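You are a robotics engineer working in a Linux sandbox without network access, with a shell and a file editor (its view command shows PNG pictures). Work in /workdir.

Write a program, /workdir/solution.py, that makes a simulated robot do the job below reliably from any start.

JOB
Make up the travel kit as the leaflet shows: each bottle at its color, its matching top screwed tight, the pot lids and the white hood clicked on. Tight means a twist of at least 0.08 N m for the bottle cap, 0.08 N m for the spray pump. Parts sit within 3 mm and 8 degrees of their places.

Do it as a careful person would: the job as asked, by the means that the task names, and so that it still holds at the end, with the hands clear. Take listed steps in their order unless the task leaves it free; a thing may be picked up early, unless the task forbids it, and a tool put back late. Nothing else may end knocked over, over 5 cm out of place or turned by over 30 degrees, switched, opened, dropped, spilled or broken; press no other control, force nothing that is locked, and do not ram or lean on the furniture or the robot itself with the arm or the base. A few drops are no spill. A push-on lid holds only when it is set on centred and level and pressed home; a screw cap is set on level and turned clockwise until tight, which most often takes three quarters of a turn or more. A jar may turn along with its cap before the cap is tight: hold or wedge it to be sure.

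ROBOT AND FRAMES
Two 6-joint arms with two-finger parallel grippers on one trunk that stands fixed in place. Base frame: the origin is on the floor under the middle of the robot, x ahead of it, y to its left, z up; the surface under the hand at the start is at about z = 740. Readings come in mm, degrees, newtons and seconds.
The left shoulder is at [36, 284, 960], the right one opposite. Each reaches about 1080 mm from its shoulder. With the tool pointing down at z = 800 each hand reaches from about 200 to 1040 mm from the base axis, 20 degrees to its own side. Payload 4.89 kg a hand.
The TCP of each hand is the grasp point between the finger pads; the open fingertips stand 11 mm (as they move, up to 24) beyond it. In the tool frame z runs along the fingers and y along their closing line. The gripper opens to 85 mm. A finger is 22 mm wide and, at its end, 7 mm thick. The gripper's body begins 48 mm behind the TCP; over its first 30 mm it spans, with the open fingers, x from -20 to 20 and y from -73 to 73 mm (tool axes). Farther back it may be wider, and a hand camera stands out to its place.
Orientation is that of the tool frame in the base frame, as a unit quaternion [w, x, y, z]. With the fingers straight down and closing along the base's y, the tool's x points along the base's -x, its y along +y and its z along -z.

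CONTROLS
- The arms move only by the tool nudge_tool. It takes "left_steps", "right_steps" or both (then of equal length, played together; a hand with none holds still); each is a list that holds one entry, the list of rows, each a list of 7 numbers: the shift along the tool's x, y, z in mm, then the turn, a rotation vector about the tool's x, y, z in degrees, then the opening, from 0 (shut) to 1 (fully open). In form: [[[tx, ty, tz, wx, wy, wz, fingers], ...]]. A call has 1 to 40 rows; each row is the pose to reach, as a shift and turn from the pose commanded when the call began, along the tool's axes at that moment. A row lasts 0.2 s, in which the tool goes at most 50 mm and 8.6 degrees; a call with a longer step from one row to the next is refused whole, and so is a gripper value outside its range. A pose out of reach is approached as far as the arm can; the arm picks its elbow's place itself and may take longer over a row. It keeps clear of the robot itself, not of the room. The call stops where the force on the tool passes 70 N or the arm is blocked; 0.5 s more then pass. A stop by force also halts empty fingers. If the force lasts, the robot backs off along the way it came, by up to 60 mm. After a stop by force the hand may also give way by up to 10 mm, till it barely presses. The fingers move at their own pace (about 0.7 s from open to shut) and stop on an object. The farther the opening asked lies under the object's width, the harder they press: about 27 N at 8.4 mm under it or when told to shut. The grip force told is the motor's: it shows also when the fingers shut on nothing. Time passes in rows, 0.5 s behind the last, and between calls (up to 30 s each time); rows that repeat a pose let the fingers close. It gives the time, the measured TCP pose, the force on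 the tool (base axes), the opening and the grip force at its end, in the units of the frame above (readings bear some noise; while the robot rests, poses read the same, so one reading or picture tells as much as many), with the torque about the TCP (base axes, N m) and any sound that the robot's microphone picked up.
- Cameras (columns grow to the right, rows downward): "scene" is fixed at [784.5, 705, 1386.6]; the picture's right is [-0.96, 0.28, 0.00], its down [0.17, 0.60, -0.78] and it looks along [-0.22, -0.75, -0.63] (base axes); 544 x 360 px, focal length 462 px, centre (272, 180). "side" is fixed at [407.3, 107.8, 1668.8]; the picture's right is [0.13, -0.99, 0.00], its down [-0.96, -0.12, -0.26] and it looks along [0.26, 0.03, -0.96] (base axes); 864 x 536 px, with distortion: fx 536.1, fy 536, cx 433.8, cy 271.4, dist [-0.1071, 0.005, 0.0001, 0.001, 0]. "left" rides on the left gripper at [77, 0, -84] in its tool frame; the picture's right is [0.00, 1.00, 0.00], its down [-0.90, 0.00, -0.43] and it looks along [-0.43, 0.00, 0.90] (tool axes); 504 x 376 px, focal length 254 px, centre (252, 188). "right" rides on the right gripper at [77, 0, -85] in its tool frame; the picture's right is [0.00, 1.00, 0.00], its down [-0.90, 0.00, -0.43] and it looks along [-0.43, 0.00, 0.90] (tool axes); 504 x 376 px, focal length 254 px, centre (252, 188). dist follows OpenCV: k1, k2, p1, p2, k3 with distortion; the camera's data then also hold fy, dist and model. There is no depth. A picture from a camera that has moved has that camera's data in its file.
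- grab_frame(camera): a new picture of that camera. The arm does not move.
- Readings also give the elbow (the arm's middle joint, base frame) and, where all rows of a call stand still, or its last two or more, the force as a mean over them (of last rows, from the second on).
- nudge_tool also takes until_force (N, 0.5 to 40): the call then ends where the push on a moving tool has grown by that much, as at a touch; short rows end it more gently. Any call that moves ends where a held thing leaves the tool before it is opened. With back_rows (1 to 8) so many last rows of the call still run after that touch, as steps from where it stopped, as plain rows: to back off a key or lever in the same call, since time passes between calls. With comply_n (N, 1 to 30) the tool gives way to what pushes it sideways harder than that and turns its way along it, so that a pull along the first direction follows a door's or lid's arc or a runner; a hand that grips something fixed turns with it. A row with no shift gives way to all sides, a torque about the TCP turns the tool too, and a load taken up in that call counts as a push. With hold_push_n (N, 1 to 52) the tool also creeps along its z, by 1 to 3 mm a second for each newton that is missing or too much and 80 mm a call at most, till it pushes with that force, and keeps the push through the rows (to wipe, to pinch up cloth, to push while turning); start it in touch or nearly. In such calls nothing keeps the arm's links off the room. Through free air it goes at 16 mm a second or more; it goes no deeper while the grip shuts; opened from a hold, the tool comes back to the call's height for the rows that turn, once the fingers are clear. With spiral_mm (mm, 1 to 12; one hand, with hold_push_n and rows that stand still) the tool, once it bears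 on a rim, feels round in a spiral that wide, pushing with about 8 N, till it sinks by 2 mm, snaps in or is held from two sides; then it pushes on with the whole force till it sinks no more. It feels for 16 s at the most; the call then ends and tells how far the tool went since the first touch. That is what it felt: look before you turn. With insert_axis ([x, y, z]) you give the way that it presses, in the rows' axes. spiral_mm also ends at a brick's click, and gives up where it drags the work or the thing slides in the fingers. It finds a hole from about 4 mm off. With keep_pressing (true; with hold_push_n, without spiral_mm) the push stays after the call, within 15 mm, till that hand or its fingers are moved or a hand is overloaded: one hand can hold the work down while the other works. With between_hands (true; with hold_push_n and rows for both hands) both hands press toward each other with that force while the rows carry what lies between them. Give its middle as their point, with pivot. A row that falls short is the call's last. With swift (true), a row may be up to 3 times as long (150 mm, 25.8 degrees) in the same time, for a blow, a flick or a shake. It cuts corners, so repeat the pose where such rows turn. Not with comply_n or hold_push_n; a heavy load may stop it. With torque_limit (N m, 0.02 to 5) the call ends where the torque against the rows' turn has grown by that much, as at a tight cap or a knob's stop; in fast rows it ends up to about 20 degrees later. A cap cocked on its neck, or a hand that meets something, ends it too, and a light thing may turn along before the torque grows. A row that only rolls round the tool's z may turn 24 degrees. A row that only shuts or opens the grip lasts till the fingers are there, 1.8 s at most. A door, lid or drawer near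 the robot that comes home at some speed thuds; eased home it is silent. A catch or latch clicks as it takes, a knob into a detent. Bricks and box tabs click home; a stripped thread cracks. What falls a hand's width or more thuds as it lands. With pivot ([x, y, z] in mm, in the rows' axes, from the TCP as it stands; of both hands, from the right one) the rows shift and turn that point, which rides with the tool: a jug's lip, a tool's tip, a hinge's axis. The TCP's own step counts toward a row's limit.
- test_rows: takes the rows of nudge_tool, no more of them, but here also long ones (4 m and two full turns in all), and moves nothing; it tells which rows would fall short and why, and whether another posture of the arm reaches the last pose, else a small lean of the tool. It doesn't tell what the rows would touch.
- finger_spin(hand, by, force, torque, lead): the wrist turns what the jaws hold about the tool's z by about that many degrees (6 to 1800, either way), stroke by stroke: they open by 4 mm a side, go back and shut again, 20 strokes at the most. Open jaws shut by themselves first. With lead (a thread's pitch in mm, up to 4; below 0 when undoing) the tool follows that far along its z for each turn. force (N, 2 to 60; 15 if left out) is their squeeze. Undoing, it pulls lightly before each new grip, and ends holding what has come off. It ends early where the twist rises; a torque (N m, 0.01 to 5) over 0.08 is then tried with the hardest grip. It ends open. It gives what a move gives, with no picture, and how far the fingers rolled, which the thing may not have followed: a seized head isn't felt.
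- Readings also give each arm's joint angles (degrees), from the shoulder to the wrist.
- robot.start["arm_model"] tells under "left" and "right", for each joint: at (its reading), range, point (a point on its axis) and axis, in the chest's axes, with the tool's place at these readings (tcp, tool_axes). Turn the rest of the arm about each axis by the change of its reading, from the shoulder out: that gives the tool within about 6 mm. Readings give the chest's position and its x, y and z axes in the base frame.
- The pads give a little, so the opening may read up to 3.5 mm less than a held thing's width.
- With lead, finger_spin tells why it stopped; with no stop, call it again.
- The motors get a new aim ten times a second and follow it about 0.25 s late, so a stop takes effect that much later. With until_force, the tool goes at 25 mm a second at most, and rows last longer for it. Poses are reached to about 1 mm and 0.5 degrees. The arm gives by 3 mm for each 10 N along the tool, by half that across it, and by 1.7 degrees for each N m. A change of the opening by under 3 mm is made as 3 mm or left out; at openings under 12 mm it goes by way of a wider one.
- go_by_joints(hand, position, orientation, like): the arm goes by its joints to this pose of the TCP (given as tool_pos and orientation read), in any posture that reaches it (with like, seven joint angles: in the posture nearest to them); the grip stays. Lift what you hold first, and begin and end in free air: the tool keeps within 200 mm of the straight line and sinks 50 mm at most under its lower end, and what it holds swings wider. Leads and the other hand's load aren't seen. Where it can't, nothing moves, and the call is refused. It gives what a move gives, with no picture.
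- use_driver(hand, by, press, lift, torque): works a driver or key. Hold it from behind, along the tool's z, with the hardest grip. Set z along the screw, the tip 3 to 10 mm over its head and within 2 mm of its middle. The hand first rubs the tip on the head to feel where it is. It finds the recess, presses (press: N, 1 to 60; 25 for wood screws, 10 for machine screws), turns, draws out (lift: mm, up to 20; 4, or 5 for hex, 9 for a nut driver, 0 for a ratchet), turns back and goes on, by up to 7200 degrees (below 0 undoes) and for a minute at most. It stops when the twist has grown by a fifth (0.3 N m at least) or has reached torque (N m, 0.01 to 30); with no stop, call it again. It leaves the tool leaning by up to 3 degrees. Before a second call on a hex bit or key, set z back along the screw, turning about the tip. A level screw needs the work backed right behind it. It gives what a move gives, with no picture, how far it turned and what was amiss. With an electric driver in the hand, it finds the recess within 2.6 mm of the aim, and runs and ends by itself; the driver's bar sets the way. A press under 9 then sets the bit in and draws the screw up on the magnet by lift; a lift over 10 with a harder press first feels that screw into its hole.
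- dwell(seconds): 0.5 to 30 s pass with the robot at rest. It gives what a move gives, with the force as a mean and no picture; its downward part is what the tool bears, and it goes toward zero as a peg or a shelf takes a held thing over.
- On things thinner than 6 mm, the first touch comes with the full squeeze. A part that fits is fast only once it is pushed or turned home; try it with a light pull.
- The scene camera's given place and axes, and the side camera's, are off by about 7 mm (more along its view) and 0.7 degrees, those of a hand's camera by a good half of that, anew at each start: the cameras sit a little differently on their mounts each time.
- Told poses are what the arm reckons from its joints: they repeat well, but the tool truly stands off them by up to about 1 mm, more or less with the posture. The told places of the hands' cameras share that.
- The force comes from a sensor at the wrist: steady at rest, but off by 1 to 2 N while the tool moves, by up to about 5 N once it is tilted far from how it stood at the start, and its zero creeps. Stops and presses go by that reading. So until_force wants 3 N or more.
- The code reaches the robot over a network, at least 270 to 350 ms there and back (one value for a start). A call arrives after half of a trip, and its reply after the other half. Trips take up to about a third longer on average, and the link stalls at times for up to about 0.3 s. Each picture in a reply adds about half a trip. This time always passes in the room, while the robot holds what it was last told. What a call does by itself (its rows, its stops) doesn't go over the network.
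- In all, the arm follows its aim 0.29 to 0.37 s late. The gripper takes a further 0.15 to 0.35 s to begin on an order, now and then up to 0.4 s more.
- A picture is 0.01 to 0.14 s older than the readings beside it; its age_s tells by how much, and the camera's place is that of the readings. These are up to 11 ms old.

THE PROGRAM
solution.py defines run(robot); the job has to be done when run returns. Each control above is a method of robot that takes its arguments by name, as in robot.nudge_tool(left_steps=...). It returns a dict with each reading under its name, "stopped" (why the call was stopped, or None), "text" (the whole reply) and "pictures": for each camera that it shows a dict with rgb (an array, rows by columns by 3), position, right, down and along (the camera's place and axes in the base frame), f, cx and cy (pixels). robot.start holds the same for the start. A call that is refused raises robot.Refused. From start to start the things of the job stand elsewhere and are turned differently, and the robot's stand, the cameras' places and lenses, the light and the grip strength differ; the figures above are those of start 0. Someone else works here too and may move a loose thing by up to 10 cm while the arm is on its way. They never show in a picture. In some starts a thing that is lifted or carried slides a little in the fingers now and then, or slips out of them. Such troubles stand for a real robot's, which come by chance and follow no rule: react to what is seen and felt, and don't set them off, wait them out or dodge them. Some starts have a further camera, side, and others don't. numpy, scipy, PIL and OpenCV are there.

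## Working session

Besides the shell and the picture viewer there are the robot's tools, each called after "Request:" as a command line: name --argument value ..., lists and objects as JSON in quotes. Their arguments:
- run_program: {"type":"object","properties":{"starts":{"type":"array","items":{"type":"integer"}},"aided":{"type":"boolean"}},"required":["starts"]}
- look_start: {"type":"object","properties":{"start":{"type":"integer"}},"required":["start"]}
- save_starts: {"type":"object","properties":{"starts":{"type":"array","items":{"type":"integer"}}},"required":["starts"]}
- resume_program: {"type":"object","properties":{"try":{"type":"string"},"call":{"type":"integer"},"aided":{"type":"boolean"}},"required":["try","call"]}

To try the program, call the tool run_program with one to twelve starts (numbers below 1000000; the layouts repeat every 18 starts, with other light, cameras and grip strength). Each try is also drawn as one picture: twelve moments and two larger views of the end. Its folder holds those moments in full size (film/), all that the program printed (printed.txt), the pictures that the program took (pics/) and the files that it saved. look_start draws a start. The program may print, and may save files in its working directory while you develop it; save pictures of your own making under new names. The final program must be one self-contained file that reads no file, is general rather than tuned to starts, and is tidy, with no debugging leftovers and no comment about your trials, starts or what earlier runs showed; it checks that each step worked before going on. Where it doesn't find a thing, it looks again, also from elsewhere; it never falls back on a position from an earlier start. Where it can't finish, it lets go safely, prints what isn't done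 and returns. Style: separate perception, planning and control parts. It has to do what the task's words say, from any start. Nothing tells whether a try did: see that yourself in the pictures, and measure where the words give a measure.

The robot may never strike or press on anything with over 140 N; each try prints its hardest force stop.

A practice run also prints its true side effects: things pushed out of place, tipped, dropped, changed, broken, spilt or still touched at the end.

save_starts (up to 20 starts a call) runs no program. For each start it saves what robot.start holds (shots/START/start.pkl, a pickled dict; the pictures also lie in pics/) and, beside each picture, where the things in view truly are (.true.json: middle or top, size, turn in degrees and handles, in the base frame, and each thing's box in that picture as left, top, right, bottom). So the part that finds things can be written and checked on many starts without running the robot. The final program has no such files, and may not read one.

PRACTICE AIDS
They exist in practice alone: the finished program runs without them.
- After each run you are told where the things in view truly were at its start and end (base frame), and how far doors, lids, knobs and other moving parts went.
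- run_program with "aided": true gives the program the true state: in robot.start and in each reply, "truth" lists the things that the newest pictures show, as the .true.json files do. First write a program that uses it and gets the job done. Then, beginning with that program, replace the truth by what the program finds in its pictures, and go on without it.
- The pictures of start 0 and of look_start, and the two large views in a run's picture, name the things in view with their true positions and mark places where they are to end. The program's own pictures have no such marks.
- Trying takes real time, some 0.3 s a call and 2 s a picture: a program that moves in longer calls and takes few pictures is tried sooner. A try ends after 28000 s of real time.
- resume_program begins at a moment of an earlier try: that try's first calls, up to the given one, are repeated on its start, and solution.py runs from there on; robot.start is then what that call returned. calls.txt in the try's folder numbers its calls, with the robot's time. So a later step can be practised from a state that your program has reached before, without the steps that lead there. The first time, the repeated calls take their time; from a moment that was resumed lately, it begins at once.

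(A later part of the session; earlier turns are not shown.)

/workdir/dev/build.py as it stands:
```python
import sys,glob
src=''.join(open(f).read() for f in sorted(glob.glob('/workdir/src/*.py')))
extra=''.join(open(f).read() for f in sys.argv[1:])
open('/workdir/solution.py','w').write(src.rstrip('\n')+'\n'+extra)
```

Request:
run_program --starts '[100,101,102,103,104,105,106,107,108,109,110,111]'

```text
start 100: the program ran to its end; ended at 872 s after 314 calls; force stops 0; side effects: none; picture: runs/026_start100/film.png
truly, at the start (base frame, mm): square shampoo bottle middle [764.0, 51.0, 779.0], turned 66.0 degrees; square lotion bottle middle [556.0, 40.0, 779.0], turned -52.0 degrees; square spray bottle middle [691.0, 35.0, 779.0], turned 47.0 degrees; little pot middle [639.0, 100.0, 753.0], turned -158.0 degrees; little pot middle [588.0, 144.0, 753.0], turned -33.0 degrees; little funnel middle [758.0, 180.0, 762.0], turned 162.0 degrees; bottle cap middle [489.0, -123.0, 748.0], turned -86.0 degrees; bottle cap middle [507.0, -42.0, 748.0], turned 178.0 degrees; spray pump middle [502.0, -188.0, 753.0], turned -134.0 degrees; pump hood middle [545.0, -187.0, 752.0], turned -126.0 degrees; pot lid middle [461.0, 22.0, 746.0], turned 84.0 degrees; pot lid middle [406.0, -107.0, 746.0], turned 88.0 degrees; travel kit leaflet middle [748.0, -225.0, 873.0], turned -135.0 degrees; kit caddy middle [613.0, -77.0, 754.0], turned -135.0 degrees; filter cap middle [912.0, 236.0, 884.0], turned -70.0 degrees; lint basket middle [912.0, 236.0, 883.0], turned -135.0 degrees
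truly, at the end (base frame, mm): square shampoo bottle middle [670.0, -56.0, 785.0], turned 135.0 degrees; square lotion bottle middle [631.0, -95.0, 785.0], turned -47.0 degrees; square spray bottle middle [593.0, -133.0, 785.0], turned 44.0 degrees; little pot middle [630.0, -18.0, 771.0], turned 162.0 degrees; little pot middle [554.0, -93.0, 771.0], turned 19.0 degrees; little funnel middle [592.0, -55.0, 775.0], turned -40.0 degrees; bottle cap middle [670.0, -56.0, 821.0], turned 173.0 degrees; bottle cap middle [631.0, -95.0, 821.0], turned 168.0 degrees; spray pump middle [593.0, -133.0, 804.0], turned 176.0 degrees; pump hood middle [593.0, -133.0, 842.0], turned 135.0 degrees; pot lid middle [630.0, -18.0, 784.0], turned 134.0 degrees; pot lid middle [554.0, -93.0, 784.0], turned -110.0 degrees
The travel kit is made up.

start 101: the program ran to its end; ended at 803 s after 297 calls; force stops 0; side effects: none; picture: runs/026_start101/film.png
truly, at the start (base frame, mm): square shampoo bottle middle [864.0, -21.0, 779.0], turned -120.0 degrees; square lotion bottle middle [732.0, 47.0, 779.0], turned -72.0 degrees; square spray bottle middle [768.0, -16.0, 779.0], turned -104.0 degrees; little pot middle [681.0, 83.0, 753.0], turned 35.0 degrees; little pot middle [653.0, -6.0, 753.0], turned 154.0 degrees; little funnel middle [792.0, 123.0, 762.0], turned -167.0 degrees; bottle cap middle [481.0, -110.0, 748.0], turned 151.0 degrees; bottle cap middle [531.0, -220.0, 748.0], turned 78.0 degrees; spray pump middle [579.0, -323.0, 788.0], turned -135.0 degrees; pump hood middle [645.0, -286.0, 752.0], turned -136.0 degrees; pot lid middle [527.0, -70.0, 746.0], turned -94.0 degrees; pot lid middle [463.0, -184.0, 746.0], turned -148.0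 degrees; travel kit leaflet middle [823.0, -287.0, 873.0], turned -135.0 degrees; kit caddy middle [684.0, -148.0, 754.0], turned -135.0 degrees
truly, at the end (base frame, mm): square shampoo bottle middle [740.0, -128.0, 785.0], turned -45.0 degrees; square lotion bottle middle [702.0, -166.0, 785.0], turned -135.0 degrees; square spray bottle middle [664.0, -203.0, 785.0], turned -46.0 degrees; little pot middle [625.0, -164.0, 771.0], turned -88.0 degrees; little pot middle [702.0, -88.0, 771.0], turned 78.0 degrees; little funnel middle [662.0, -125.0, 775.0], turned 115.0 degrees; bottle cap middle [740.0, -128.0, 821.0], turned 111.0 degrees; bottle cap middle [702.0, -166.0, 821.0], turned -56.0 degrees; spray pump middle [664.0, -203.0, 804.0], turned -60.0 degrees; pump hood middle [664.0, -203.0, 842.0], turned 175.0 degrees; pot lid middle [702.0, -88.0, 785.0], turned -141.0 degrees; pot lid middle [625.0, -164.0, 784.0], turned 63.0 degrees
The travel kit is made up.

start 102: the program ran to its end; ended at 1208 s after 489 calls; force stops 0; side effects: none; picture: runs/026_start102/film.png
truly, at the start (base frame, mm): square shampoo bottle middle [829.0, -19.0, 779.0], turned -35.0 degrees; square lotion bottle middle [723.0, -8.0, 779.0], turned 123.0 degrees; square spray bottle middle [784.0, -63.0, 779.0], turned -38.0 degrees; little pot middle [736.0, 95.0, 753.0], turned -156.0 degrees; little pot middle [632.0, -55.0, 753.0], turned -38.0 degrees; little funnel middle [799.0, 45.0, 762.0], turned 47.0 degrees; bottle cap middle [546.0, -230.0, 748.0], turned -61.0 degrees; bottle cap middle [666.0, 37.0, 748.0], turned -153.0 degrees; spray pump middle [618.0, -242.0, 753.0], turned -119.0 degrees; pump hood middle [648.0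, -275.0, 752.0], turned -147.0 degrees; pot lid middle [495.0, -107.0, 746.0], turned -153.0 degrees; pot lid middle [447.0, -174.0, 746.0], turned -159.0 degrees; kit caddy middle [684.0, -148.0, 754.0], turned -135.0 degrees; travel kit leaflet middle [821.0, -296.0, 873.0], turned -136.0 degrees
truly, at the end (base frame, mm): square shampoo bottle middle [738.0, -128.0, 785.0], turned -135.0 degrees; square lotion bottle middle [700.0, -166.0, 785.0], turned -135.0 degrees; square spray bottle middle [662.0, -204.0, 785.0], turned 135.0 degrees; little pot middle [624.0, -165.0, 771.0], turned -117.0 degrees; little pot middle [700.0, -87.0, 771.0], turned 30.0 degrees; little funnel middle [661.0, -126.0, 775.0], turned 170.0 degrees; bottle cap middle [738.0, -128.0, 821.0], turned -149.0 degrees; bottle cap middle [700.0, -166.0, 821.0], turned 87.0 degrees; spray pump middle [662.0, -204.0, 804.0], turned 157.0 degrees; pump hood middle [662.0, -204.0, 842.0], turned -92.0 degrees; pot lid middle [700.0, -87.0, 784.0], turned 53.0 degrees; pot lid middle [624.0, -165.0, 784.0], turned 28.0 degrees
teal cap: the teal cap has shifted
teal cap: the teal cap has shifted
teal cap: the teal cap has shifted
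teal cap: the teal cap has shifted
teal cap: the teal cap has shifted
teal cap: the teal cap has shifted
teal cap: the teal cap has shifted
pot: the pot is not where it was
pot lid: the pot lid has shifted
funnel: the funnel does not sit in the fingers as it should
The travel kit is made up.

start 103: the program ran to its end; ended at 819 s after 321 calls; force stops 0; side effects: none; picture: runs/026_start103/film.png
truly, at the start (base frame, mm): square shampoo bottle middle [721.0, 108.0, 779.0], turned -133.0 degrees; square lotion bottle middle [616.0, 96.0, 779.0], turned -149.0 degrees; square spray bottle middle [667.0, 48.0, 779.0], turned -127.0 degrees; little pot middle [546.0, 151.0, 753.0], turned -127.0 degrees; little pot middle [465.0, 109.0, 753.0], turned -124.0 degrees; little funnel middle [605.0, 270.0, 762.0], turned -172.0 degrees; bottle cap middle [454.0, -93.0, 748.0], turned 0.0 degrees; bottle cap middle [394.0, -32.0, 748.0], turned 27.0 degrees; spray pump middle [346.0, -110.0, 753.0], turned 169.0 degrees; pump hood middle [482.0, -144.0, 752.0], turned -134.0 degrees; pot lid middle [418.0, 40.0, 746.0], turned 163.0 degrees; pot lid middle [343.0, 15.0, 746.0], turned 68.0 degrees; travel kit leaflet middle [681.0, -145.0, 873.0], turned -135.0 degrees; filter cap middle [842.0, 307.0, 884.0], turned -70.0 degrees; lint basket middle [841.0, 307.0, 883.0], turned -135.0 degrees; scrap tray middle [771.0, 194.0, 753.0], turned -135.0 degrees
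truly, at the end (base frame, mm): square shampoo bottle middle [599.0, 13.0, 785.0], turned -45.0 degrees; square lotion bottle middle [560.0, -25.0, 785.0], turned -47.0 degrees; square spray bottle middle [522.0, -63.0, 785.0], turned 44.0 degrees; little pot middle [559.0, 52.0, 771.0], turned 99.0 degrees; little pot middle [483.0, -23.0, 771.0], turned 77.0 degrees; little funnel middle [520.0, 15.0, 775.0], turned 170.0 degrees; bottle cap middle [599.0, 13.0, 821.0], turned -62.0 degrees; bottle cap middle [560.0, -25.0, 821.0], turned 164.0 degrees; spray pump middle [522.0, -63.0, 804.0], turned 94.0 degrees; pump hood middle [522.0, -63.0, 842.0], turned 144.0 degrees; pot lid middle [559.0, 52.0, 784.0], turned 18.0 degrees; pot lid middle [483.0, -23.0, 784.0], turned 133.0 degrees
pot lid: stopped in row 10 (left hand): the held thing left the tool
The travel kit is made up.

start 104: the program ran to its end; ended at 892 s after 335 calls; force stops 0; side effects: none; picture: runs/026_start104/film.png
truly, at the start (base frame, mm): square shampoo bottle middle [745.0, 96.0, 779.0], turned -133.0 degrees; square lotion bottle middle [647.0, 78.0, 779.0], turned -147.0 degrees; square spray bottle middle [718.0, 21.0, 779.0], turned -151.0 degrees; little pot middle [622.0, 169.0, 753.0], turned -96.0 degrees; little pot middle [583.0, 105.0, 753.0], turned -98.0 degrees; little funnel middle [698.0, 128.0, 762.0], turned -135.0 degrees; bottle cap middle [386.0, -25.0, 748.0], turned -32.0 degrees; bottle cap middle [372.0, -76.0, 748.0], turned -138.0 degrees; spray pump middle [510.0, 145.0, 753.0], turned 146.0 degrees; pump hood middle [464.0, -152.0, 752.0], turned -111.0 degrees; pot lid middle [456.0, 37.0, 746.0], turned 56.0 degrees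; pot lid middle [405.0, -129.0, 746.0], turned -19.0 degrees; filter cap middle [877.0, 272.0, 884.0], turned -70.0 degrees; travel kit leaflet middle [717.0, -181.0, 873.0], turned -135.0 degrees; blow-dryer body middle [925.0, 289.0, 813.0], turned -70.0 degrees; scrap tray middle [806.0, 158.0, 753.0], turned -135.0 degrees
truly, at the end (base frame, mm): square shampoo bottle middle [632.0, -20.0, 785.0], turned -135.0 degrees; square lotion bottle middle [594.0, -59.0, 785.0], turned -135.0 degrees; square spray bottle middle [556.0, -98.0, 785.0], turned -135.0 degrees; little pot middle [517.0, -58.0, 771.0], turned 120.0 degrees; little pot middle [594.0, 19.0, 771.0], turned 137.0 degrees; little funnel middle [554.0, -19.0, 775.0], turned 165.0 degrees; bottle cap middle [632.0, -20.0, 821.0], turned -172.0 degrees; bottle cap middle [594.0, -59.0, 821.0], turned -118.0 degrees; spray pump middle [556.0, -98.0, 804.0], turned -169.0 degrees; pump hood middle [556.0, -98.0, 842.0], turned -7.0 degrees; pot lid middle [594.0, 19.0, 784.0], turned 171.0 degrees; pot lid middle [517.0, -58.0, 784.0], turned -93.0 degrees
spray pump: the spray pump does not sit in the fingers as it should
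hood: the hood is not where it was
The travel kit is made up.

start 105: the program ran to its end; ended at 810 s after 301 calls; force stops 0; side effects: none; picture: runs/026_start105/film.png
truly, at the start (base frame, mm): square shampoo bottle middle [811.0, 12.0, 779.0], turned -117.0 degrees; square lotion bottle middle [722.0, 61.0, 779.0], turned -39.0 degrees; square spray bottle middle [746.0, -19.0, 779.0], turned 168.0 degrees; little pot middle [643.0, 40.0, 753.0], turned -55.0 degrees; little pot middle [545.0, 31.0, 753.0], turned -159.0 degrees; little funnel middle [743.0, 138.0, 762.0], turned -160.0 degrees; bottle cap middle [422.0, -176.0, 748.0], turned 5.0 degrees; bottle cap middle [530.0, -203.0, 748.0], turned -161.0 degrees; spray pump middle [604.0, -31.0, 753.0], turned -70.0 degrees; pump hood middle [491.0, -159.0, 752.0], turned 116.0 degrees; pot lid middle [511.0, -99.0, 746.0], turned -123.0 degrees; pot lid middle [435.0, -84.0, 746.0], turned -44.0 degrees; filter cap middle [948.0, 201.0, 884.0], turned -70.0 degrees; lint basket middle [948.0, 201.0, 883.0], turned -135.0 degrees; travel kit leaflet middle [788.0, -252.0, 873.0], turned -135.0 degrees; blow-dryer body middle [995.0, 218.0, 813.0], turned -70.0 degrees
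truly, at the end (base frame, mm): square shampoo bottle middle [705.0, -93.0, 785.0], turned -46.0 degrees; square lotion bottle middle [666.0, -130.0, 785.0], turned 44.0 degrees; square spray bottle middle [628.0, -168.0, 785.0], turned 133.0 degrees; little pot middle [665.0, -52.0, 771.0], turned 159.0 degrees; little pot middle [589.0, -128.0, 771.0], turned 69.0 degrees; little funnel middle [627.0, -90.0, 775.0], turned 12.0 degrees; bottle cap middle [705.0, -93.0, 821.0], turned -135.0 degrees; bottle cap middle [666.0, -130.0, 821.0], turned 66.0 degrees; spray pump middle [628.0, -168.0, 804.0], turned 23.0 degrees; pump hood middle [628.0, -168.0, 842.0], turned -37.0 degrees; pot lid middle [665.0, -52.0, 784.0], turned 46.0 degrees; pot lid middle [589.0, -129.0, 785.0], turned -153.0 degrees
The travel kit is made up.

start 106: the program ran to its end; ended at 891 s after 324 calls; force stops 0; side effects: none; picture: runs/026_start106/film.png
truly, at the start (base frame, mm): square shampoo bottle middle [775.0, 66.0, 779.0], turned -137.0 degrees; square lotion bottle middle [622.0, 96.0, 779.0], turned 26.0 degrees; square spray bottle middle [694.0, 14.0, 779.0], turned -127.0 degrees; little pot middle [686.0, 217.0, 753.0], turned 77.0 degrees; little pot middle [580.0, 144.0, 753.0], turned 12.0 degrees; little funnel middle [534.0, 47.0, 762.0], turned 165.0 degrees; bottle cap middle [394.0, -117.0, 748.0], turned -39.0 degrees; bottle cap middle [496.0, 107.0, 748.0], turned 74.0 degrees; spray pump middle [460.0, -159.0, 753.0], turned -68.0 degrees; pump hood middle [525.0, -183.0, 752.0], turned 106.0 degrees; pot lid middle [370.0, 15.0, 746.0], turned 52.0 degrees; pot lid middle [409.0, -39.0, 746.0], turned 93.0 degrees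; travel kit leaflet middle [717.0, -181.0, 873.0], turned -135.0 degrees; kit caddy middle [578.0, -42.0, 754.0], turned -135.0 degrees; filter cap middle [877.0, 272.0, 884.0], turned -70.0 degrees; lint basket middle [877.0, 272.0, 883.0], turned -135.0 degrees
truly, at the end (base frame, mm): square shampoo bottle middle [633.0, -21.0, 785.0], turned 44.0 degrees; square lotion bottle middle [594.0, -59.0, 785.0], turned -136.0 degrees; square spray bottle middle [557.0, -98.0, 785.0], turned -135.0 degrees; little pot middle [517.0, -59.0, 771.0], turned 109.0 degrees; little pot middle [593.0, 18.0, 771.0], turned -124.0 degrees; little funnel middle [554.0, -20.0, 775.0], turned 116.0 degrees; bottle cap middle [633.0, -21.0, 821.0], turned -152.0 degrees; bottle cap middle [594.0, -59.0, 821.0], turned -58.0 degrees; spray pump middle [557.0, -98.0, 804.0], turned 9.0 degrees; pump hood middle [557.0, -98.0, 842.0], turned -135.0 degrees; pot lid middle [517.0, -59.0, 784.0], turned -27.0 degrees; pot lid middle [593.0, 18.0, 784.0], turned -47.0 degrees
pot: stopped in row 5 (left hand): the held thing left the tool
The travel kit is made up.

start 107: the program ran to its end; ended at 838 s after 306 calls; force stops 0; side effects: none; picture: runs/026_start107/film.png
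truly, at the start (base frame, mm): square shampoo bottle middle [802.0, 38.0, 779.0], turned -119.0 degrees; square lotion bottle middle [680.0, 83.0, 779.0], turned 54.0 degrees; square spray bottle middle [737.0, 23.0, 779.0], turned -145.0 degrees; little pot middle [654.0, 150.0, 753.0], turned 144.0 degrees; little pot middle [544.0, 110.0, 753.0], turned -138.0 degrees; little funnel middle [568.0, 34.0, 762.0], turned 144.0 degrees; bottle cap middle [452.0, -220.0, 748.0], turned 50.0 degrees; bottle cap middle [520.0, -152.0, 748.0], turned 112.0 degrees; spray pump middle [411.0, -100.0, 753.0], turned -52.0 degrees; pump hood middle [546.0, -191.0, 752.0], turned -130.0 degrees; pot lid middle [463.0, -20.0, 746.0], turned 2.0 degrees; pot lid middle [364.0, -36.0, 746.0], turned -5.0 degrees; travel kit leaflet middle [752.0, -216.0, 873.0], turned -135.0 degrees; kit caddy middle [613.0, -77.0, 754.0], turned -135.0 degrees; filter cap middle [912.0, 236.0, 884.0], turned -70.0 degrees; scrap tray middle [841.0, 123.0, 753.0], turned -135.0 degrees
truly, at the end (base frame, mm): square shampoo bottle middle [670.0, -57.0, 785.0], turned -45.0 degrees; square lotion bottle middle [630.0, -95.0, 785.0], turned -45.0 degrees; square spray bottle middle [593.0, -133.0, 785.0], turned -137.0 degrees; little pot middle [554.0, -94.0, 771.0], turned 7.0 degrees; little pot middle [631.0, -17.0, 771.0], turned 99.0 degrees; little funnel middle [591.0, -55.0, 775.0], turned 108.0 degrees; bottle cap middle [670.0, -57.0, 821.0], turned -154.0 degrees; bottle cap middle [630.0, -95.0, 821.0], turned 132.0 degrees; spray pump middle [593.0, -133.0, 804.0], turned -84.0 degrees; pump hood middle [593.0, -133.0, 842.0], turned 163.0 degrees; pot lid middle [631.0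, -17.0, 784.0], turned 128.0 degrees; pot lid middle [554.0, -93.0, 785.0], turned -52.0 degrees
spray pump: the spray pump is not where it was
The travel kit is made up.

start 108: the program ran to its end; ended at 1116 s after 442 calls; force stops 0; side effects: none; picture: runs/026_start108/film.png
truly, at the start (base frame, mm): square shampoo bottle middle [862.0, 121.0, 779.0], turned 35.0 degrees; square lotion bottle middle [717.0, 163.0, 779.0], turned -59.0 degrees; square spray bottle middle [789.0, 64.0, 779.0], turned -79.0 degrees; little pot middle [773.0, 253.0, 753.0], turned -65.0 degrees; little pot middle [567.0, 43.0, 753.0], turned -25.0 degrees; little funnel middle [544.0, 120.0, 762.0], turned -131.0 degrees; bottle cap middle [622.0, -139.0, 748.0], turned -104.0 degrees; bottle cap middle [575.0, -83.0, 748.0], turned -58.0 degrees; spray pump middle [619.0, 137.0, 753.0], turned -151.0 degrees; pump hood middle [508.0, -16.0, 752.0], turned -100.0 degrees; pot lid middle [499.0, 70.0, 746.0], turned 73.0 degrees; pot lid middle [425.0, -3.0, 746.0], turned 73.0 degrees; kit caddy middle [684.0, -6.0, 754.0], turned -135.0 degrees; travel kit leaflet middle [823.0, -145.0, 873.0], turned -135.0 degrees
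truly, at the end (base frame, mm): square shampoo bottle middle [740.0, 15.0, 785.0], turned -45.0 degrees; square lotion bottle middle [702.0, -23.0, 785.0], turned 135.0 degrees; square spray bottle middle [664.0, -62.0, 785.0], turned -45.0 degrees; little pot middle [624.0, -22.0, 771.0], turned 139.0 degrees; little pot middle [700.0, 54.0, 771.0], turned -163.0 degrees; little funnel middle [662.0, 16.0, 775.0], turned -99.0 degrees; bottle cap middle [740.0, 15.0, 821.0], turned -2.0 degrees; bottle cap middle [702.0, -23.0, 821.0], turned 23.0 degrees; spray pump middle [664.0, -62.0, 804.0], turned 176.0 degrees; pump hood middle [664.0, -62.0, 842.0], turned 123.0 degrees; pot lid middle [700.0, 54.0, 784.0], turned -15.0 degrees; pot lid middle [624.0, -22.0, 784.0], turned -165.0 degrees
teal bottle: stopped in row 5 (left hand): the held thing left the tool
spray pump: the spray pump is not where it was
The travel kit is made up.

start 109: the program ran to its end; ended at 778 s after 293 calls; force stops 0; side effects: none; picture: runs/026_start109/film.png
truly, at the start (base frame, mm): square shampoo bottle middle [918.0, 63.0, 779.0], turned -129.0 degrees; square lotion bottle middle [757.0, 114.0, 779.0], turned 53.0 degrees; square spray bottle middle [819.0, 42.0, 779.0], turned 82.0 degrees; little pot middle [709.0, 213.0, 753.0], turned -104.0 degrees; little pot middle [647.0, 133.0, 753.0], turned -57.0 degrees; little funnel middle [793.0, 168.0, 762.0], turned 160.0 degrees; bottle cap middle [534.0, -126.0, 748.0], turned -167.0 degrees; bottle cap middle [698.0, 86.0, 748.0], turned 137.0 degrees; spray pump middle [512.0, -67.0, 753.0], turned -40.0 degrees; pump hood middle [582.0, -82.0, 752.0], turned 148.0 degrees; pot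 lid middle [602.0, 25.0, 746.0], turned -146.0 degrees; pot lid middle [508.0, 17.0, 746.0], turned 84.0 degrees; travel kit leaflet middle [858.0, -181.0, 873.0], turned -135.0 degrees; kit caddy middle [719.0, -42.0, 754.0], turned -135.0 degrees
truly, at the end (base frame, mm): square shampoo bottle middle [776.0, -21.0, 785.0], turned -135.0 degrees; square lotion bottle middle [737.0, -59.0, 785.0], turned 45.0 degrees; square spray bottle middle [700.0, -97.0, 785.0], turned 46.0 degrees; little pot middle [660.0, -57.0, 771.0], turned -9.0 degrees; little pot middle [737.0, 19.0, 771.0], turned 158.0 degrees; little funnel middle [698.0, -19.0, 775.0], turned 84.0 degrees; bottle cap middle [776.0, -21.0, 821.0], turned 52.0 degrees; bottle cap middle [737.0, -59.0, 821.0], turned 152.0 degrees; spray pump middle [700.0, -97.0, 804.0], turned 153.0 degrees; pump hood middle [700.0, -97.0, 842.0], turned -110.0 degrees; pot lid middle [737.0, 19.0, 784.0], turned -31.0 degrees; pot lid middle [660.0, -57.0, 784.0], turned 59.0 degrees
The travel kit is made up.

start 110: the program ran to its end; ended at 961 s after 337 calls; force stops 0; side effects: none; picture: runs/026_start110/film.png
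truly, at the start (base frame, mm): square shampoo bottle middle [744.0, 256.0, 779.0], turned -21.0 degrees; square lotion bottle middle [830.0, 202.0, 779.0], turned 17.0 degrees; square spray bottle middle [778.0, 142.0, 779.0], turned -154.0 degrees; little pot middle [664.0, 285.0, 753.0], turned 44.0 degrees; little pot middle [647.0, 208.0, 753.0], turned -155.0 degrees; little funnel middle [775.0, 315.0, 762.0], turned 123.0 degrees; bottle cap middle [620.0, 140.0, 748.0], turned 116.0 degrees; bottle cap middle [462.0, 78.0, 748.0], turned 150.0 degrees; spray pump middle [554.0, 206.0, 753.0], turned 141.0 degrees; pump hood middle [623.0, -62.0, 752.0], turned 165.0 degrees; pot lid middle [549.0, 119.0, 746.0], turned 122.0 degrees; pot lid middle [529.0, 32.0, 746.0], turned -110.0 degrees; kit caddy middle [684.0, 64.0, 754.0], turned -135.0 degrees; travel kit leaflet middle [823.0, -75.0, 873.0], turned -135.0 degrees; filter cap middle [983.0, 378.0, 884.0], turned -70.0 degrees; lint basket middle [983.0, 378.0, 883.0], turned -135.0 degrees
truly, at the end (base frame, mm): square shampoo bottle middle [740.0, 86.0, 785.0], turned 136.0 degrees; square lotion bottle middle [701.0, 48.0, 785.0], turned 134.0 degrees; square spray bottle middle [664.0, 10.0, 785.0], turned 44.0 degrees; little pot middle [624.0, 49.0, 771.0], turned -127.0 degrees; little pot middle [701.0, 126.0, 771.0], turned 34.0 degrees; little funnel middle [662.0, 87.0, 775.0], turned 39.0 degrees; bottle cap middle [740.0, 86.0, 821.0], turned 122.0 degrees; bottle cap middle [701.0, 48.0, 821.0], turned 69.0 degrees; spray pump middle [664.0, 10.0, 804.0], turned 139.0 degrees; pump hood middle [664.0, 10.0, 842.0], turned 73.0 degrees; pot lid middle [701.0, 126.0, 784.0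], turned -134.0 degrees; pot lid middle [624.0, 49.0, 784.0], turned -135.0 degrees
pot: the pot is not where it was
The travel kit is made up.

start 111: the program ran to its end; ended at 867 s after 306 calls; force stops 0; side effects: none; picture: runs/026_start111/film.png
truly, at the start (base frame, mm): square shampoo bottle middle [831.0, 3.0, 779.0], turned -140.0 degrees; square lotion bottle middle [670.0, 67.0, 779.0], turned -152.0 degrees; square spray bottle middle [751.0, -31.0, 779.0], turned -143.0 degrees; little pot middle [598.0, 2.0, 753.0], turned -132.0 degrees; little pot middle [565.0, 59.0, 753.0], turned 168.0 degrees; little funnel middle [786.0, 162.0, 762.0], turned 66.0 degrees; bottle cap middle [506.0, -5.0, 748.0], turned 90.0 degrees; bottle cap middle [590.0, -228.0, 748.0], turned -33.0 degrees; spray pump middle [544.0, -288.0, 788.0], turned -135.0 degrees; pump hood middle [526.0, -216.0, 752.0], turned -142.0 degrees; pot lid middle [532.0, -61.0, 746.0], turned 45.0 degrees; pot lid middle [474.0, -145.0, 746.0], turned 111.0 degrees; kit caddy middle [648.0, -112.0, 754.0], turned -135.0 degrees; travel kit leaflet middle [788.0, -252.0, 873.0], turned -135.0 degrees; filter cap middle [948.0, 201.0, 884.0], turned -70.0 degrees; lint basket middle [948.0, 201.0, 883.0], turned -135.0 degrees
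truly, at the end (base frame, mm): square shampoo bottle middle [704.0, -92.0, 785.0], turned -134.0 degrees; square lotion bottle middle [666.0, -130.0, 785.0], turned -47.0 degrees; square spray bottle middle [629.0, -168.0, 785.0], turned 45.0 degrees; little pot middle [665.0, -53.0, 771.0], turned 79.0 degrees; little pot middle [589.0, -129.0, 771.0], turned 23.0 degrees; little funnel middle [627.0, -90.0, 775.0], turned 25.0 degrees; bottle cap middle [704.0, -92.0, 821.0], turned -93.0 degrees; bottle cap middle [666.0, -130.0, 821.0], turned 52.0 degrees; spray pump middle [629.0, -168.0, 804.0], turned -144.0 degrees; pump hood middle [629.0, -168.0, 842.0], turned 29.0 degrees; pot lid middle [665.0, -53.0, 784.0], turned -103.0 degrees; pot lid middle [589.0, -129.0, 784.0], turned -82.0 degrees
The travel kit is made up.
```

View /workdir/runs/026_start102/film.png

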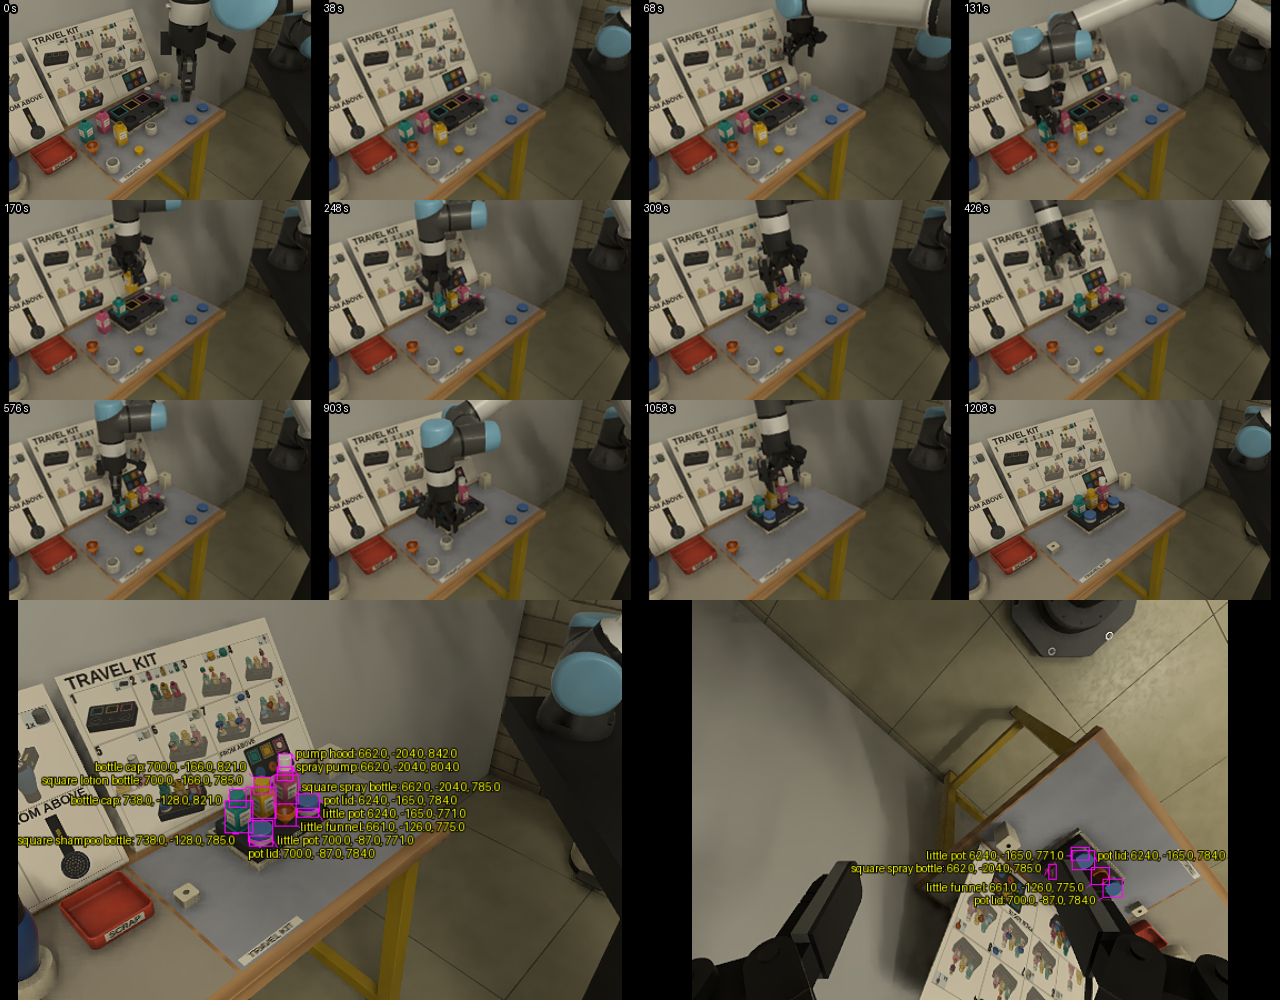

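```bash
cd /workdir; ls runs/026_start102; ls runs/026_start102/pics | wc -l;  ls runs/026_start102/pics | head -4; cat runs/026_start102/pics/$(ls runs/026_start102/pics | grep json | head -5 | tail -1); head -3 runs/026_start102/calls.txt
```

```text
calls.txt
film
film.png
pics
printed.txt
solution.py
356
000_left.json
000_left.png
000_right.json
000_right.png
{"position": [620.8, 602.5, 1349.9], "right": [-0.9999, 0.016, 0.0], "down": [0.0091, 0.5681, -0.8229], "along": [-0.0131, -0.8228, -0.5682], "f": 494.5, "cx": 272.0, "cy": 180.0, "age_s": 0.024}1 0.2 s grab_frame
2 0.7 s grab_frame
3 1.1 s grab_frame
```

```bash
cd /workdir; python3 dev/build.py dev/hook.py
```

```text
(no output)
```

Request:
run_program --starts '[102,104]' --aided true

```text
start 102: the program ran to its end; ended at 1323 s after 558 calls; force stops 0; side effects: none; picture: runs/027_start102/film.png
truly, at the start (base frame, mm): square shampoo bottle middle [829.0, -19.0, 779.0], turned -35.0 degrees; square lotion bottle middle [723.0, -8.0, 779.0], turned 123.0 degrees; square spray bottle middle [784.0, -63.0, 779.0], turned -38.0 degrees; little pot middle [736.0, 95.0, 753.0], turned -156.0 degrees; little pot middle [632.0, -55.0, 753.0], turned -38.0 degrees; little funnel middle [799.0, 45.0, 762.0], turned 47.0 degrees; bottle cap middle [546.0, -230.0, 748.0], turned -61.0 degrees; bottle cap middle [666.0, 37.0, 748.0], turned -153.0 degrees; spray pump middle [618.0, -242.0, 753.0], turned -119.0 degrees; pump hood middle [648.0, -275.0, 752.0], turned -147.0 degrees; pot lid middle [495.0, -107.0, 746.0], turned -153.0 degrees; pot lid middle [447.0, -174.0, 746.0], turned -159.0 degrees; kit caddy middle [684.0, -148.0, 754.0], turned -135.0 degrees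; travel kit leaflet middle [821.0, -296.0, 873.0], turned -136.0 degrees
truly, at the end (base frame, mm): square shampoo bottle middle [740.0, -126.0, 785.0], turned -134.0 degrees; square lotion bottle middle [701.0, -164.0, 785.0], turned -134.0 degrees; square spray bottle middle [663.0, -203.0, 785.0], turned 133.0 degrees; little pot middle [624.0, -162.0, 771.0], turned -92.0 degrees; little pot middle [699.0, -86.0, 771.0], turned 150.0 degrees; little funnel middle [662.0, -124.0, 775.0], turned -80.0 degrees; bottle cap middle [740.0, -126.0, 821.0], turned -90.0 degrees; bottle cap middle [701.0, -164.0, 821.0], turned 70.0 degrees; spray pump middle [663.0, -203.0, 804.0], turned 140.0 degrees; pump hood middle [648.0, -275.0, 752.0], turned -147.0 degrees; pot lid middle [699.0, -86.0, 784.0], turned 48.0 degrees; pot lid middle [624.0, -162.0, 784.0], turned 26.0 degrees
teal cap: the teal cap has shifted
teal cap: the teal cap has shifted
teal cap: the teal cap has shifted
teal cap: the teal cap has shifted
teal cap: the teal cap has shifted
teal cap: the teal cap has shifted
yellow cap: the yellow cap is not where it was
spray pump: the spray pump sits off its place
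spray pump: the spray pump sits off its place
spray pump: the spray pump sits off its place
spray pump: the spray pump sits off its place
spray pump: the spray pump sits off its place
spray pump: the spray pump sits off its place
spray pump: the spray pump sits off its place
spray pump: the spray pump sits off its place
spray pump: the spray pump sits off its place
spray pump: the spray pump sits off its place
pot lid: the pot lid has shifted
Not done: spray pump, hood
cpu 113

start 104: the program ran to its end; ended at 829 s after 300 calls; force stops 0; side effects: none; picture: runs/027_start104/film.png
truly, at the start (base frame, mm): square shampoo bottle middle [745.0, 96.0, 779.0], turned -133.0 degrees; square lotion bottle middle [647.0, 78.0, 779.0], turned -147.0 degrees; square spray bottle middle [718.0, 21.0, 779.0], turned -151.0 degrees; little pot middle [622.0, 169.0, 753.0], turned -96.0 degrees; little pot middle [583.0, 105.0, 753.0], turned -98.0 degrees; little funnel middle [698.0, 128.0, 762.0], turned -135.0 degrees; bottle cap middle [386.0, -25.0, 748.0], turned -32.0 degrees; bottle cap middle [372.0, -76.0, 748.0], turned -138.0 degrees; spray pump middle [510.0, 145.0, 753.0], turned 146.0 degrees; pump hood middle [464.0, -152.0, 752.0], turned -111.0 degrees; pot lid middle [456.0, 37.0, 746.0], turned 56.0 degrees; pot lid middle [405.0, -129.0, 746.0], turned -19.0 degrees; filter cap middle [877.0, 272.0, 884.0], turned -70.0 degrees; travel kit leaflet middle [717.0, -181.0, 873.0], turned -135.0 degrees; blow-dryer body middle [925.0, 289.0, 813.0], turned -70.0 degrees; scrap tray middle [806.0, 158.0, 753.0], turned -135.0 degrees
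truly, at the end (base frame, mm): square shampoo bottle middle [634.0, -20.0, 785.0], turned -135.0 degrees; square lotion bottle middle [595.0, -58.0, 785.0], turned -136.0 degrees; square spray bottle middle [557.0, -97.0, 785.0], turned 44.0 degrees; little pot middle [518.0, -56.0, 771.0], turned 101.0 degrees; little pot middle [594.0, 19.0, 771.0], turned 142.0 degrees; little funnel middle [556.0, -18.0, 775.0], turned -168.0 degrees; bottle cap middle [634.0, -20.0, 821.0], turned -117.0 degrees; bottle cap middle [595.0, -58.0, 821.0], turned 86.0 degrees; spray pump middle [557.0, -97.0, 804.0], turned -160.0 degrees; pump hood middle [557.0, -97.0, 842.0], turned -106.0 degrees; pot lid middle [594.0, 19.0, 784.0], turned -164.0 degrees; pot lid middle [518.0, -56.0, 784.0], turned -102.0 degrees
The travel kit is made up.
cpu 32
```

```bash
cd /workdir; grep "cal " runs/027_start102/log.txt; grep -B7 -A2 "SETBACK" runs/027_start102/log.txt | cut -c1-190 | head -50
```

```text
[16 32] cal 1 e0.82 c0.99 s6.0 [ 682.8 -147.6  742. ] [ 1.1 -3.4 -0.9]
[30 68] cal 0 e0.75 c0.99 s6.0 [ 682.4 -147.4  739.5] [0.1 3.  2.4]
[105 235]   inhand e0.80 c0.99 s0.6 (([-0.3, -0.1, -0. ]), ([ 0. , -0.8,  0. ]), 'err [ 0.8 -0.6  0.1] tilt 0', 'err [ 0.9 -0.9  0.1] tilt 0')
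[105 235]   carried err [ 1.2 -1.  -0.6] tilt 0
[105 235]   caddy e0.66 c0.91 s0.7 d [-1.8 -0.4  0. ] yaw -134.95
[105 235]   track teal bottle True e0.77 c0.91 s0.8 d [ 1.1 -0.9  0. ] err [ 0.5 -1.  -0.5] tilt 0
[108 241]   feel 4 True above goal [ 0.1  0.5 12.3] F [0.  0.  1.5]
[112 248]   track teal cap confirm e0.74 c0.91 s1.0 d [-0.3  1.4  0. ] err [ 0.2 -0.6 -2. ] tilt 0
[114 253]   feel 5 False above goal [-0.3  0.2 -0.2] F [0.2 0.3 0.2]
[115 253] SETBACK the teal cap has shifted
[115 253]   track teal cap confirm e0.82 c0.86 s1.0 d [0. 0. 0.] err [ 0.2 -0.6 -2. ] tilt 0
[128 275] survey 0s 6 2 spray pump [112.  22.  13.] t90 0.61; funnel [-220.  -53.   22.] t0 0.64; pot lid [ 103. -161.    6.] t0 0.77; pot lid [ 185. -148.    6.] t0 0.75; yellow cap [-120. 
[128 275] TRUTH (spray pump t90 ok)
[128 275] inspect yellow bottle [ 0.3 -0.5  1. ] 0.69 s3.1; pink bottle [ 0.3 -0.4  0.9] 0.69 s2.8; teal cap [ 0.4 -2.1  6.6] 0.73 s3.7
[130 284]   track teal cap confirm e0.74 c0.99 s1.0 d [-0.6 -0.5  0. ] err [-0.4 -1.1 -2. ] tilt 0
[132 288]   feel 5 False above goal [-0.1  0.4 -0.3] F [ 0.3 -0.1  0.5]
[133 288] SETBACK the teal cap has shifted
[133 288]   track teal cap confirm e0.82 c0.99 s1.0 d [0. 0. 0.] err [-0.4 -1.1 -2. ] tilt 0
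[146 311] survey 0s 6 2 spray pump [112.  22.  13.] t90 0.63; funnel [-220.  -53.   22.] t0 0.65; pot lid [ 103. -161.    6.] t0 0.80; pot lid [ 185. -147.    6.] t0 0.78; yellow cap [-120. 
[146 311] TRUTH (spray pump t90 ok)
[146 311] inspect yellow bottle [ 0.3 -0.5  1. ] 0.70 s3.0; pink bottle [ 0.3 -0.4  0.8] 0.69 s2.8; teal cap [ 0.4 -2.2  6.6] 0.74 s3.7
[148 319]   track teal cap confirm e0.68 c0.99 s1.0 d [0.2 0.2 0. ] err [-0.2 -0.9 -2. ] tilt 0
[150 324]   feel 5 False above goal [-0.2  0.5 -0.2] F [-0.1 -0.2  0.3]
[151 324] SETBACK the teal cap has shifted
[151 324]   track teal cap confirm e0.84 c0.96 s1.0 d [0. 0. 0.] err [-0.2 -0.9 -2. ] tilt 0
[164 347] survey 0s 6 2 spray pump [112.  22.  13.] t90 0.65; funnel [-220.  -53.   22.] t0 0.68; pot lid [ 103. -161.    6.] t0 0.78; pot lid [ 185. -147.    6.] t0 0.77; yellow cap [-120. 
[164 347] TRUTH (spray pump t90 ok)
[164 347] inspect yellow bottle [ 0.3 -0.5  0.9] 0.69 s3.0; pink bottle [ 0.2 -0.3  0.7] 0.68 s2.9; teal cap [ 0.5 -2.1  6.7] 0.75 s3.7
[166 355]   track teal cap confirm e0.68 c0.99 s1.0 d [0.2 0.  0. ] err [-0.  -0.8 -2. ] tilt 0
[168 360]   feel 5 False above goal [ 0.   0.1 -0.1] F [0.4 0.  0.7]
[169 360] SETBACK the teal cap has shifted
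[169 360]   track teal cap confirm e0.84 c0.99 s1.0 d [0. 0. 0.] err [-0.  -0.8 -2. ] tilt 0
[182 383] survey 0s 6 2 spray pump [112.  22.  13.] t90 0.66; funnel [-220.  -53.   22.] t0 0.66; pot lid [ 104. -161.    6.] t0 0.83; pot lid [ 185. -147.    6.] t0 0.80; yellow cap [-120. 
[182 383] TRUTH (spray pump t90 ok)
[182 383] inspect yellow bottle [ 0.3 -0.6  1.1] 0.69 s3.1; pink bottle [ 0.3 -0.5  0.7] 0.69 s2.9; teal cap [ 0.5 -2.1  6.7] 0.73 s3.7
[184 392]   track teal cap confirm e0.68 c0.99 s1.0 d [-0.  0.  0.] err [-0.  -0.8 -2. ] tilt 0
[186 397]   feel 5 False above goal [ 0.1  0.  -0.1] F [ 0.4 -0.2  0.6]
[187 397] SETBACK the teal cap has shifted
[187 397]   track teal cap confirm e0.82 c0.97 s1.0 d [0. 0. 0.] err [-0.  -0.8 -2. ] tilt 0
[200 419] survey 0s 6 2 spray pump [112.  22.  13.] t90 0.62; funnel [-220.  -53.   22.] t0 0.64; pot lid [ 103. -161.    6.] t0 0.74; pot lid [ 185. -148.    6.] t0 0.75; yellow cap [-120. 
[200 419] TRUTH (spray pump t90 ok)
[200 419] inspect yellow bottle [ 0.4 -0.5  1. ] 0.69 s3.0; pink bottle [ 0.3 -0.5  0.7] 0.70 s2.8; teal cap [ 0.5 -2.   6.5] 0.75 s3.7
[202 428]   track teal cap confirm e0.69 c0.99 s1.0 d [-0.1 -0.1  0. ] err [-0.2 -0.9 -2. ] tilt 0
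[204 433]   feel 5 False above goal [ 0.1  0.  -0.1] F [ 0.3 -0.1  0.8]
[205 433] SETBACK the teal cap has shifted
[205 433]   track teal cap confirm e0.80 c0.99 s1.0 d [0. 0. 0.] err [-0.2 -0.9 -2. ] tilt 0
[218 456] survey 0s 6 2 spray pump [112.  22.  13.] t90 0.64; funnel [-220.  -53.   22.] t0 0.67; pot lid [ 103. -161.    6.] t0 0.77; pot lid [ 185. -148.    6.] t0 0.76; yellow cap [-120. 
--
[222 469]   feel 5 False above goal [-0.3  0.4  0.1] F [ 0.4 -0.2  0.4]
[223 469]   track teal cap confirm e0.81 c0.99 s1.0 d [-0.1 -0.1  0. ] err [-0.4 -1.1 -2. ] tilt 0
[224 471]   grip True 26.9 38.1
[225 473]   feel 4 True above goal [-0.3  0.5  2.4] F [ 0.3 -0.5  1.4]
```

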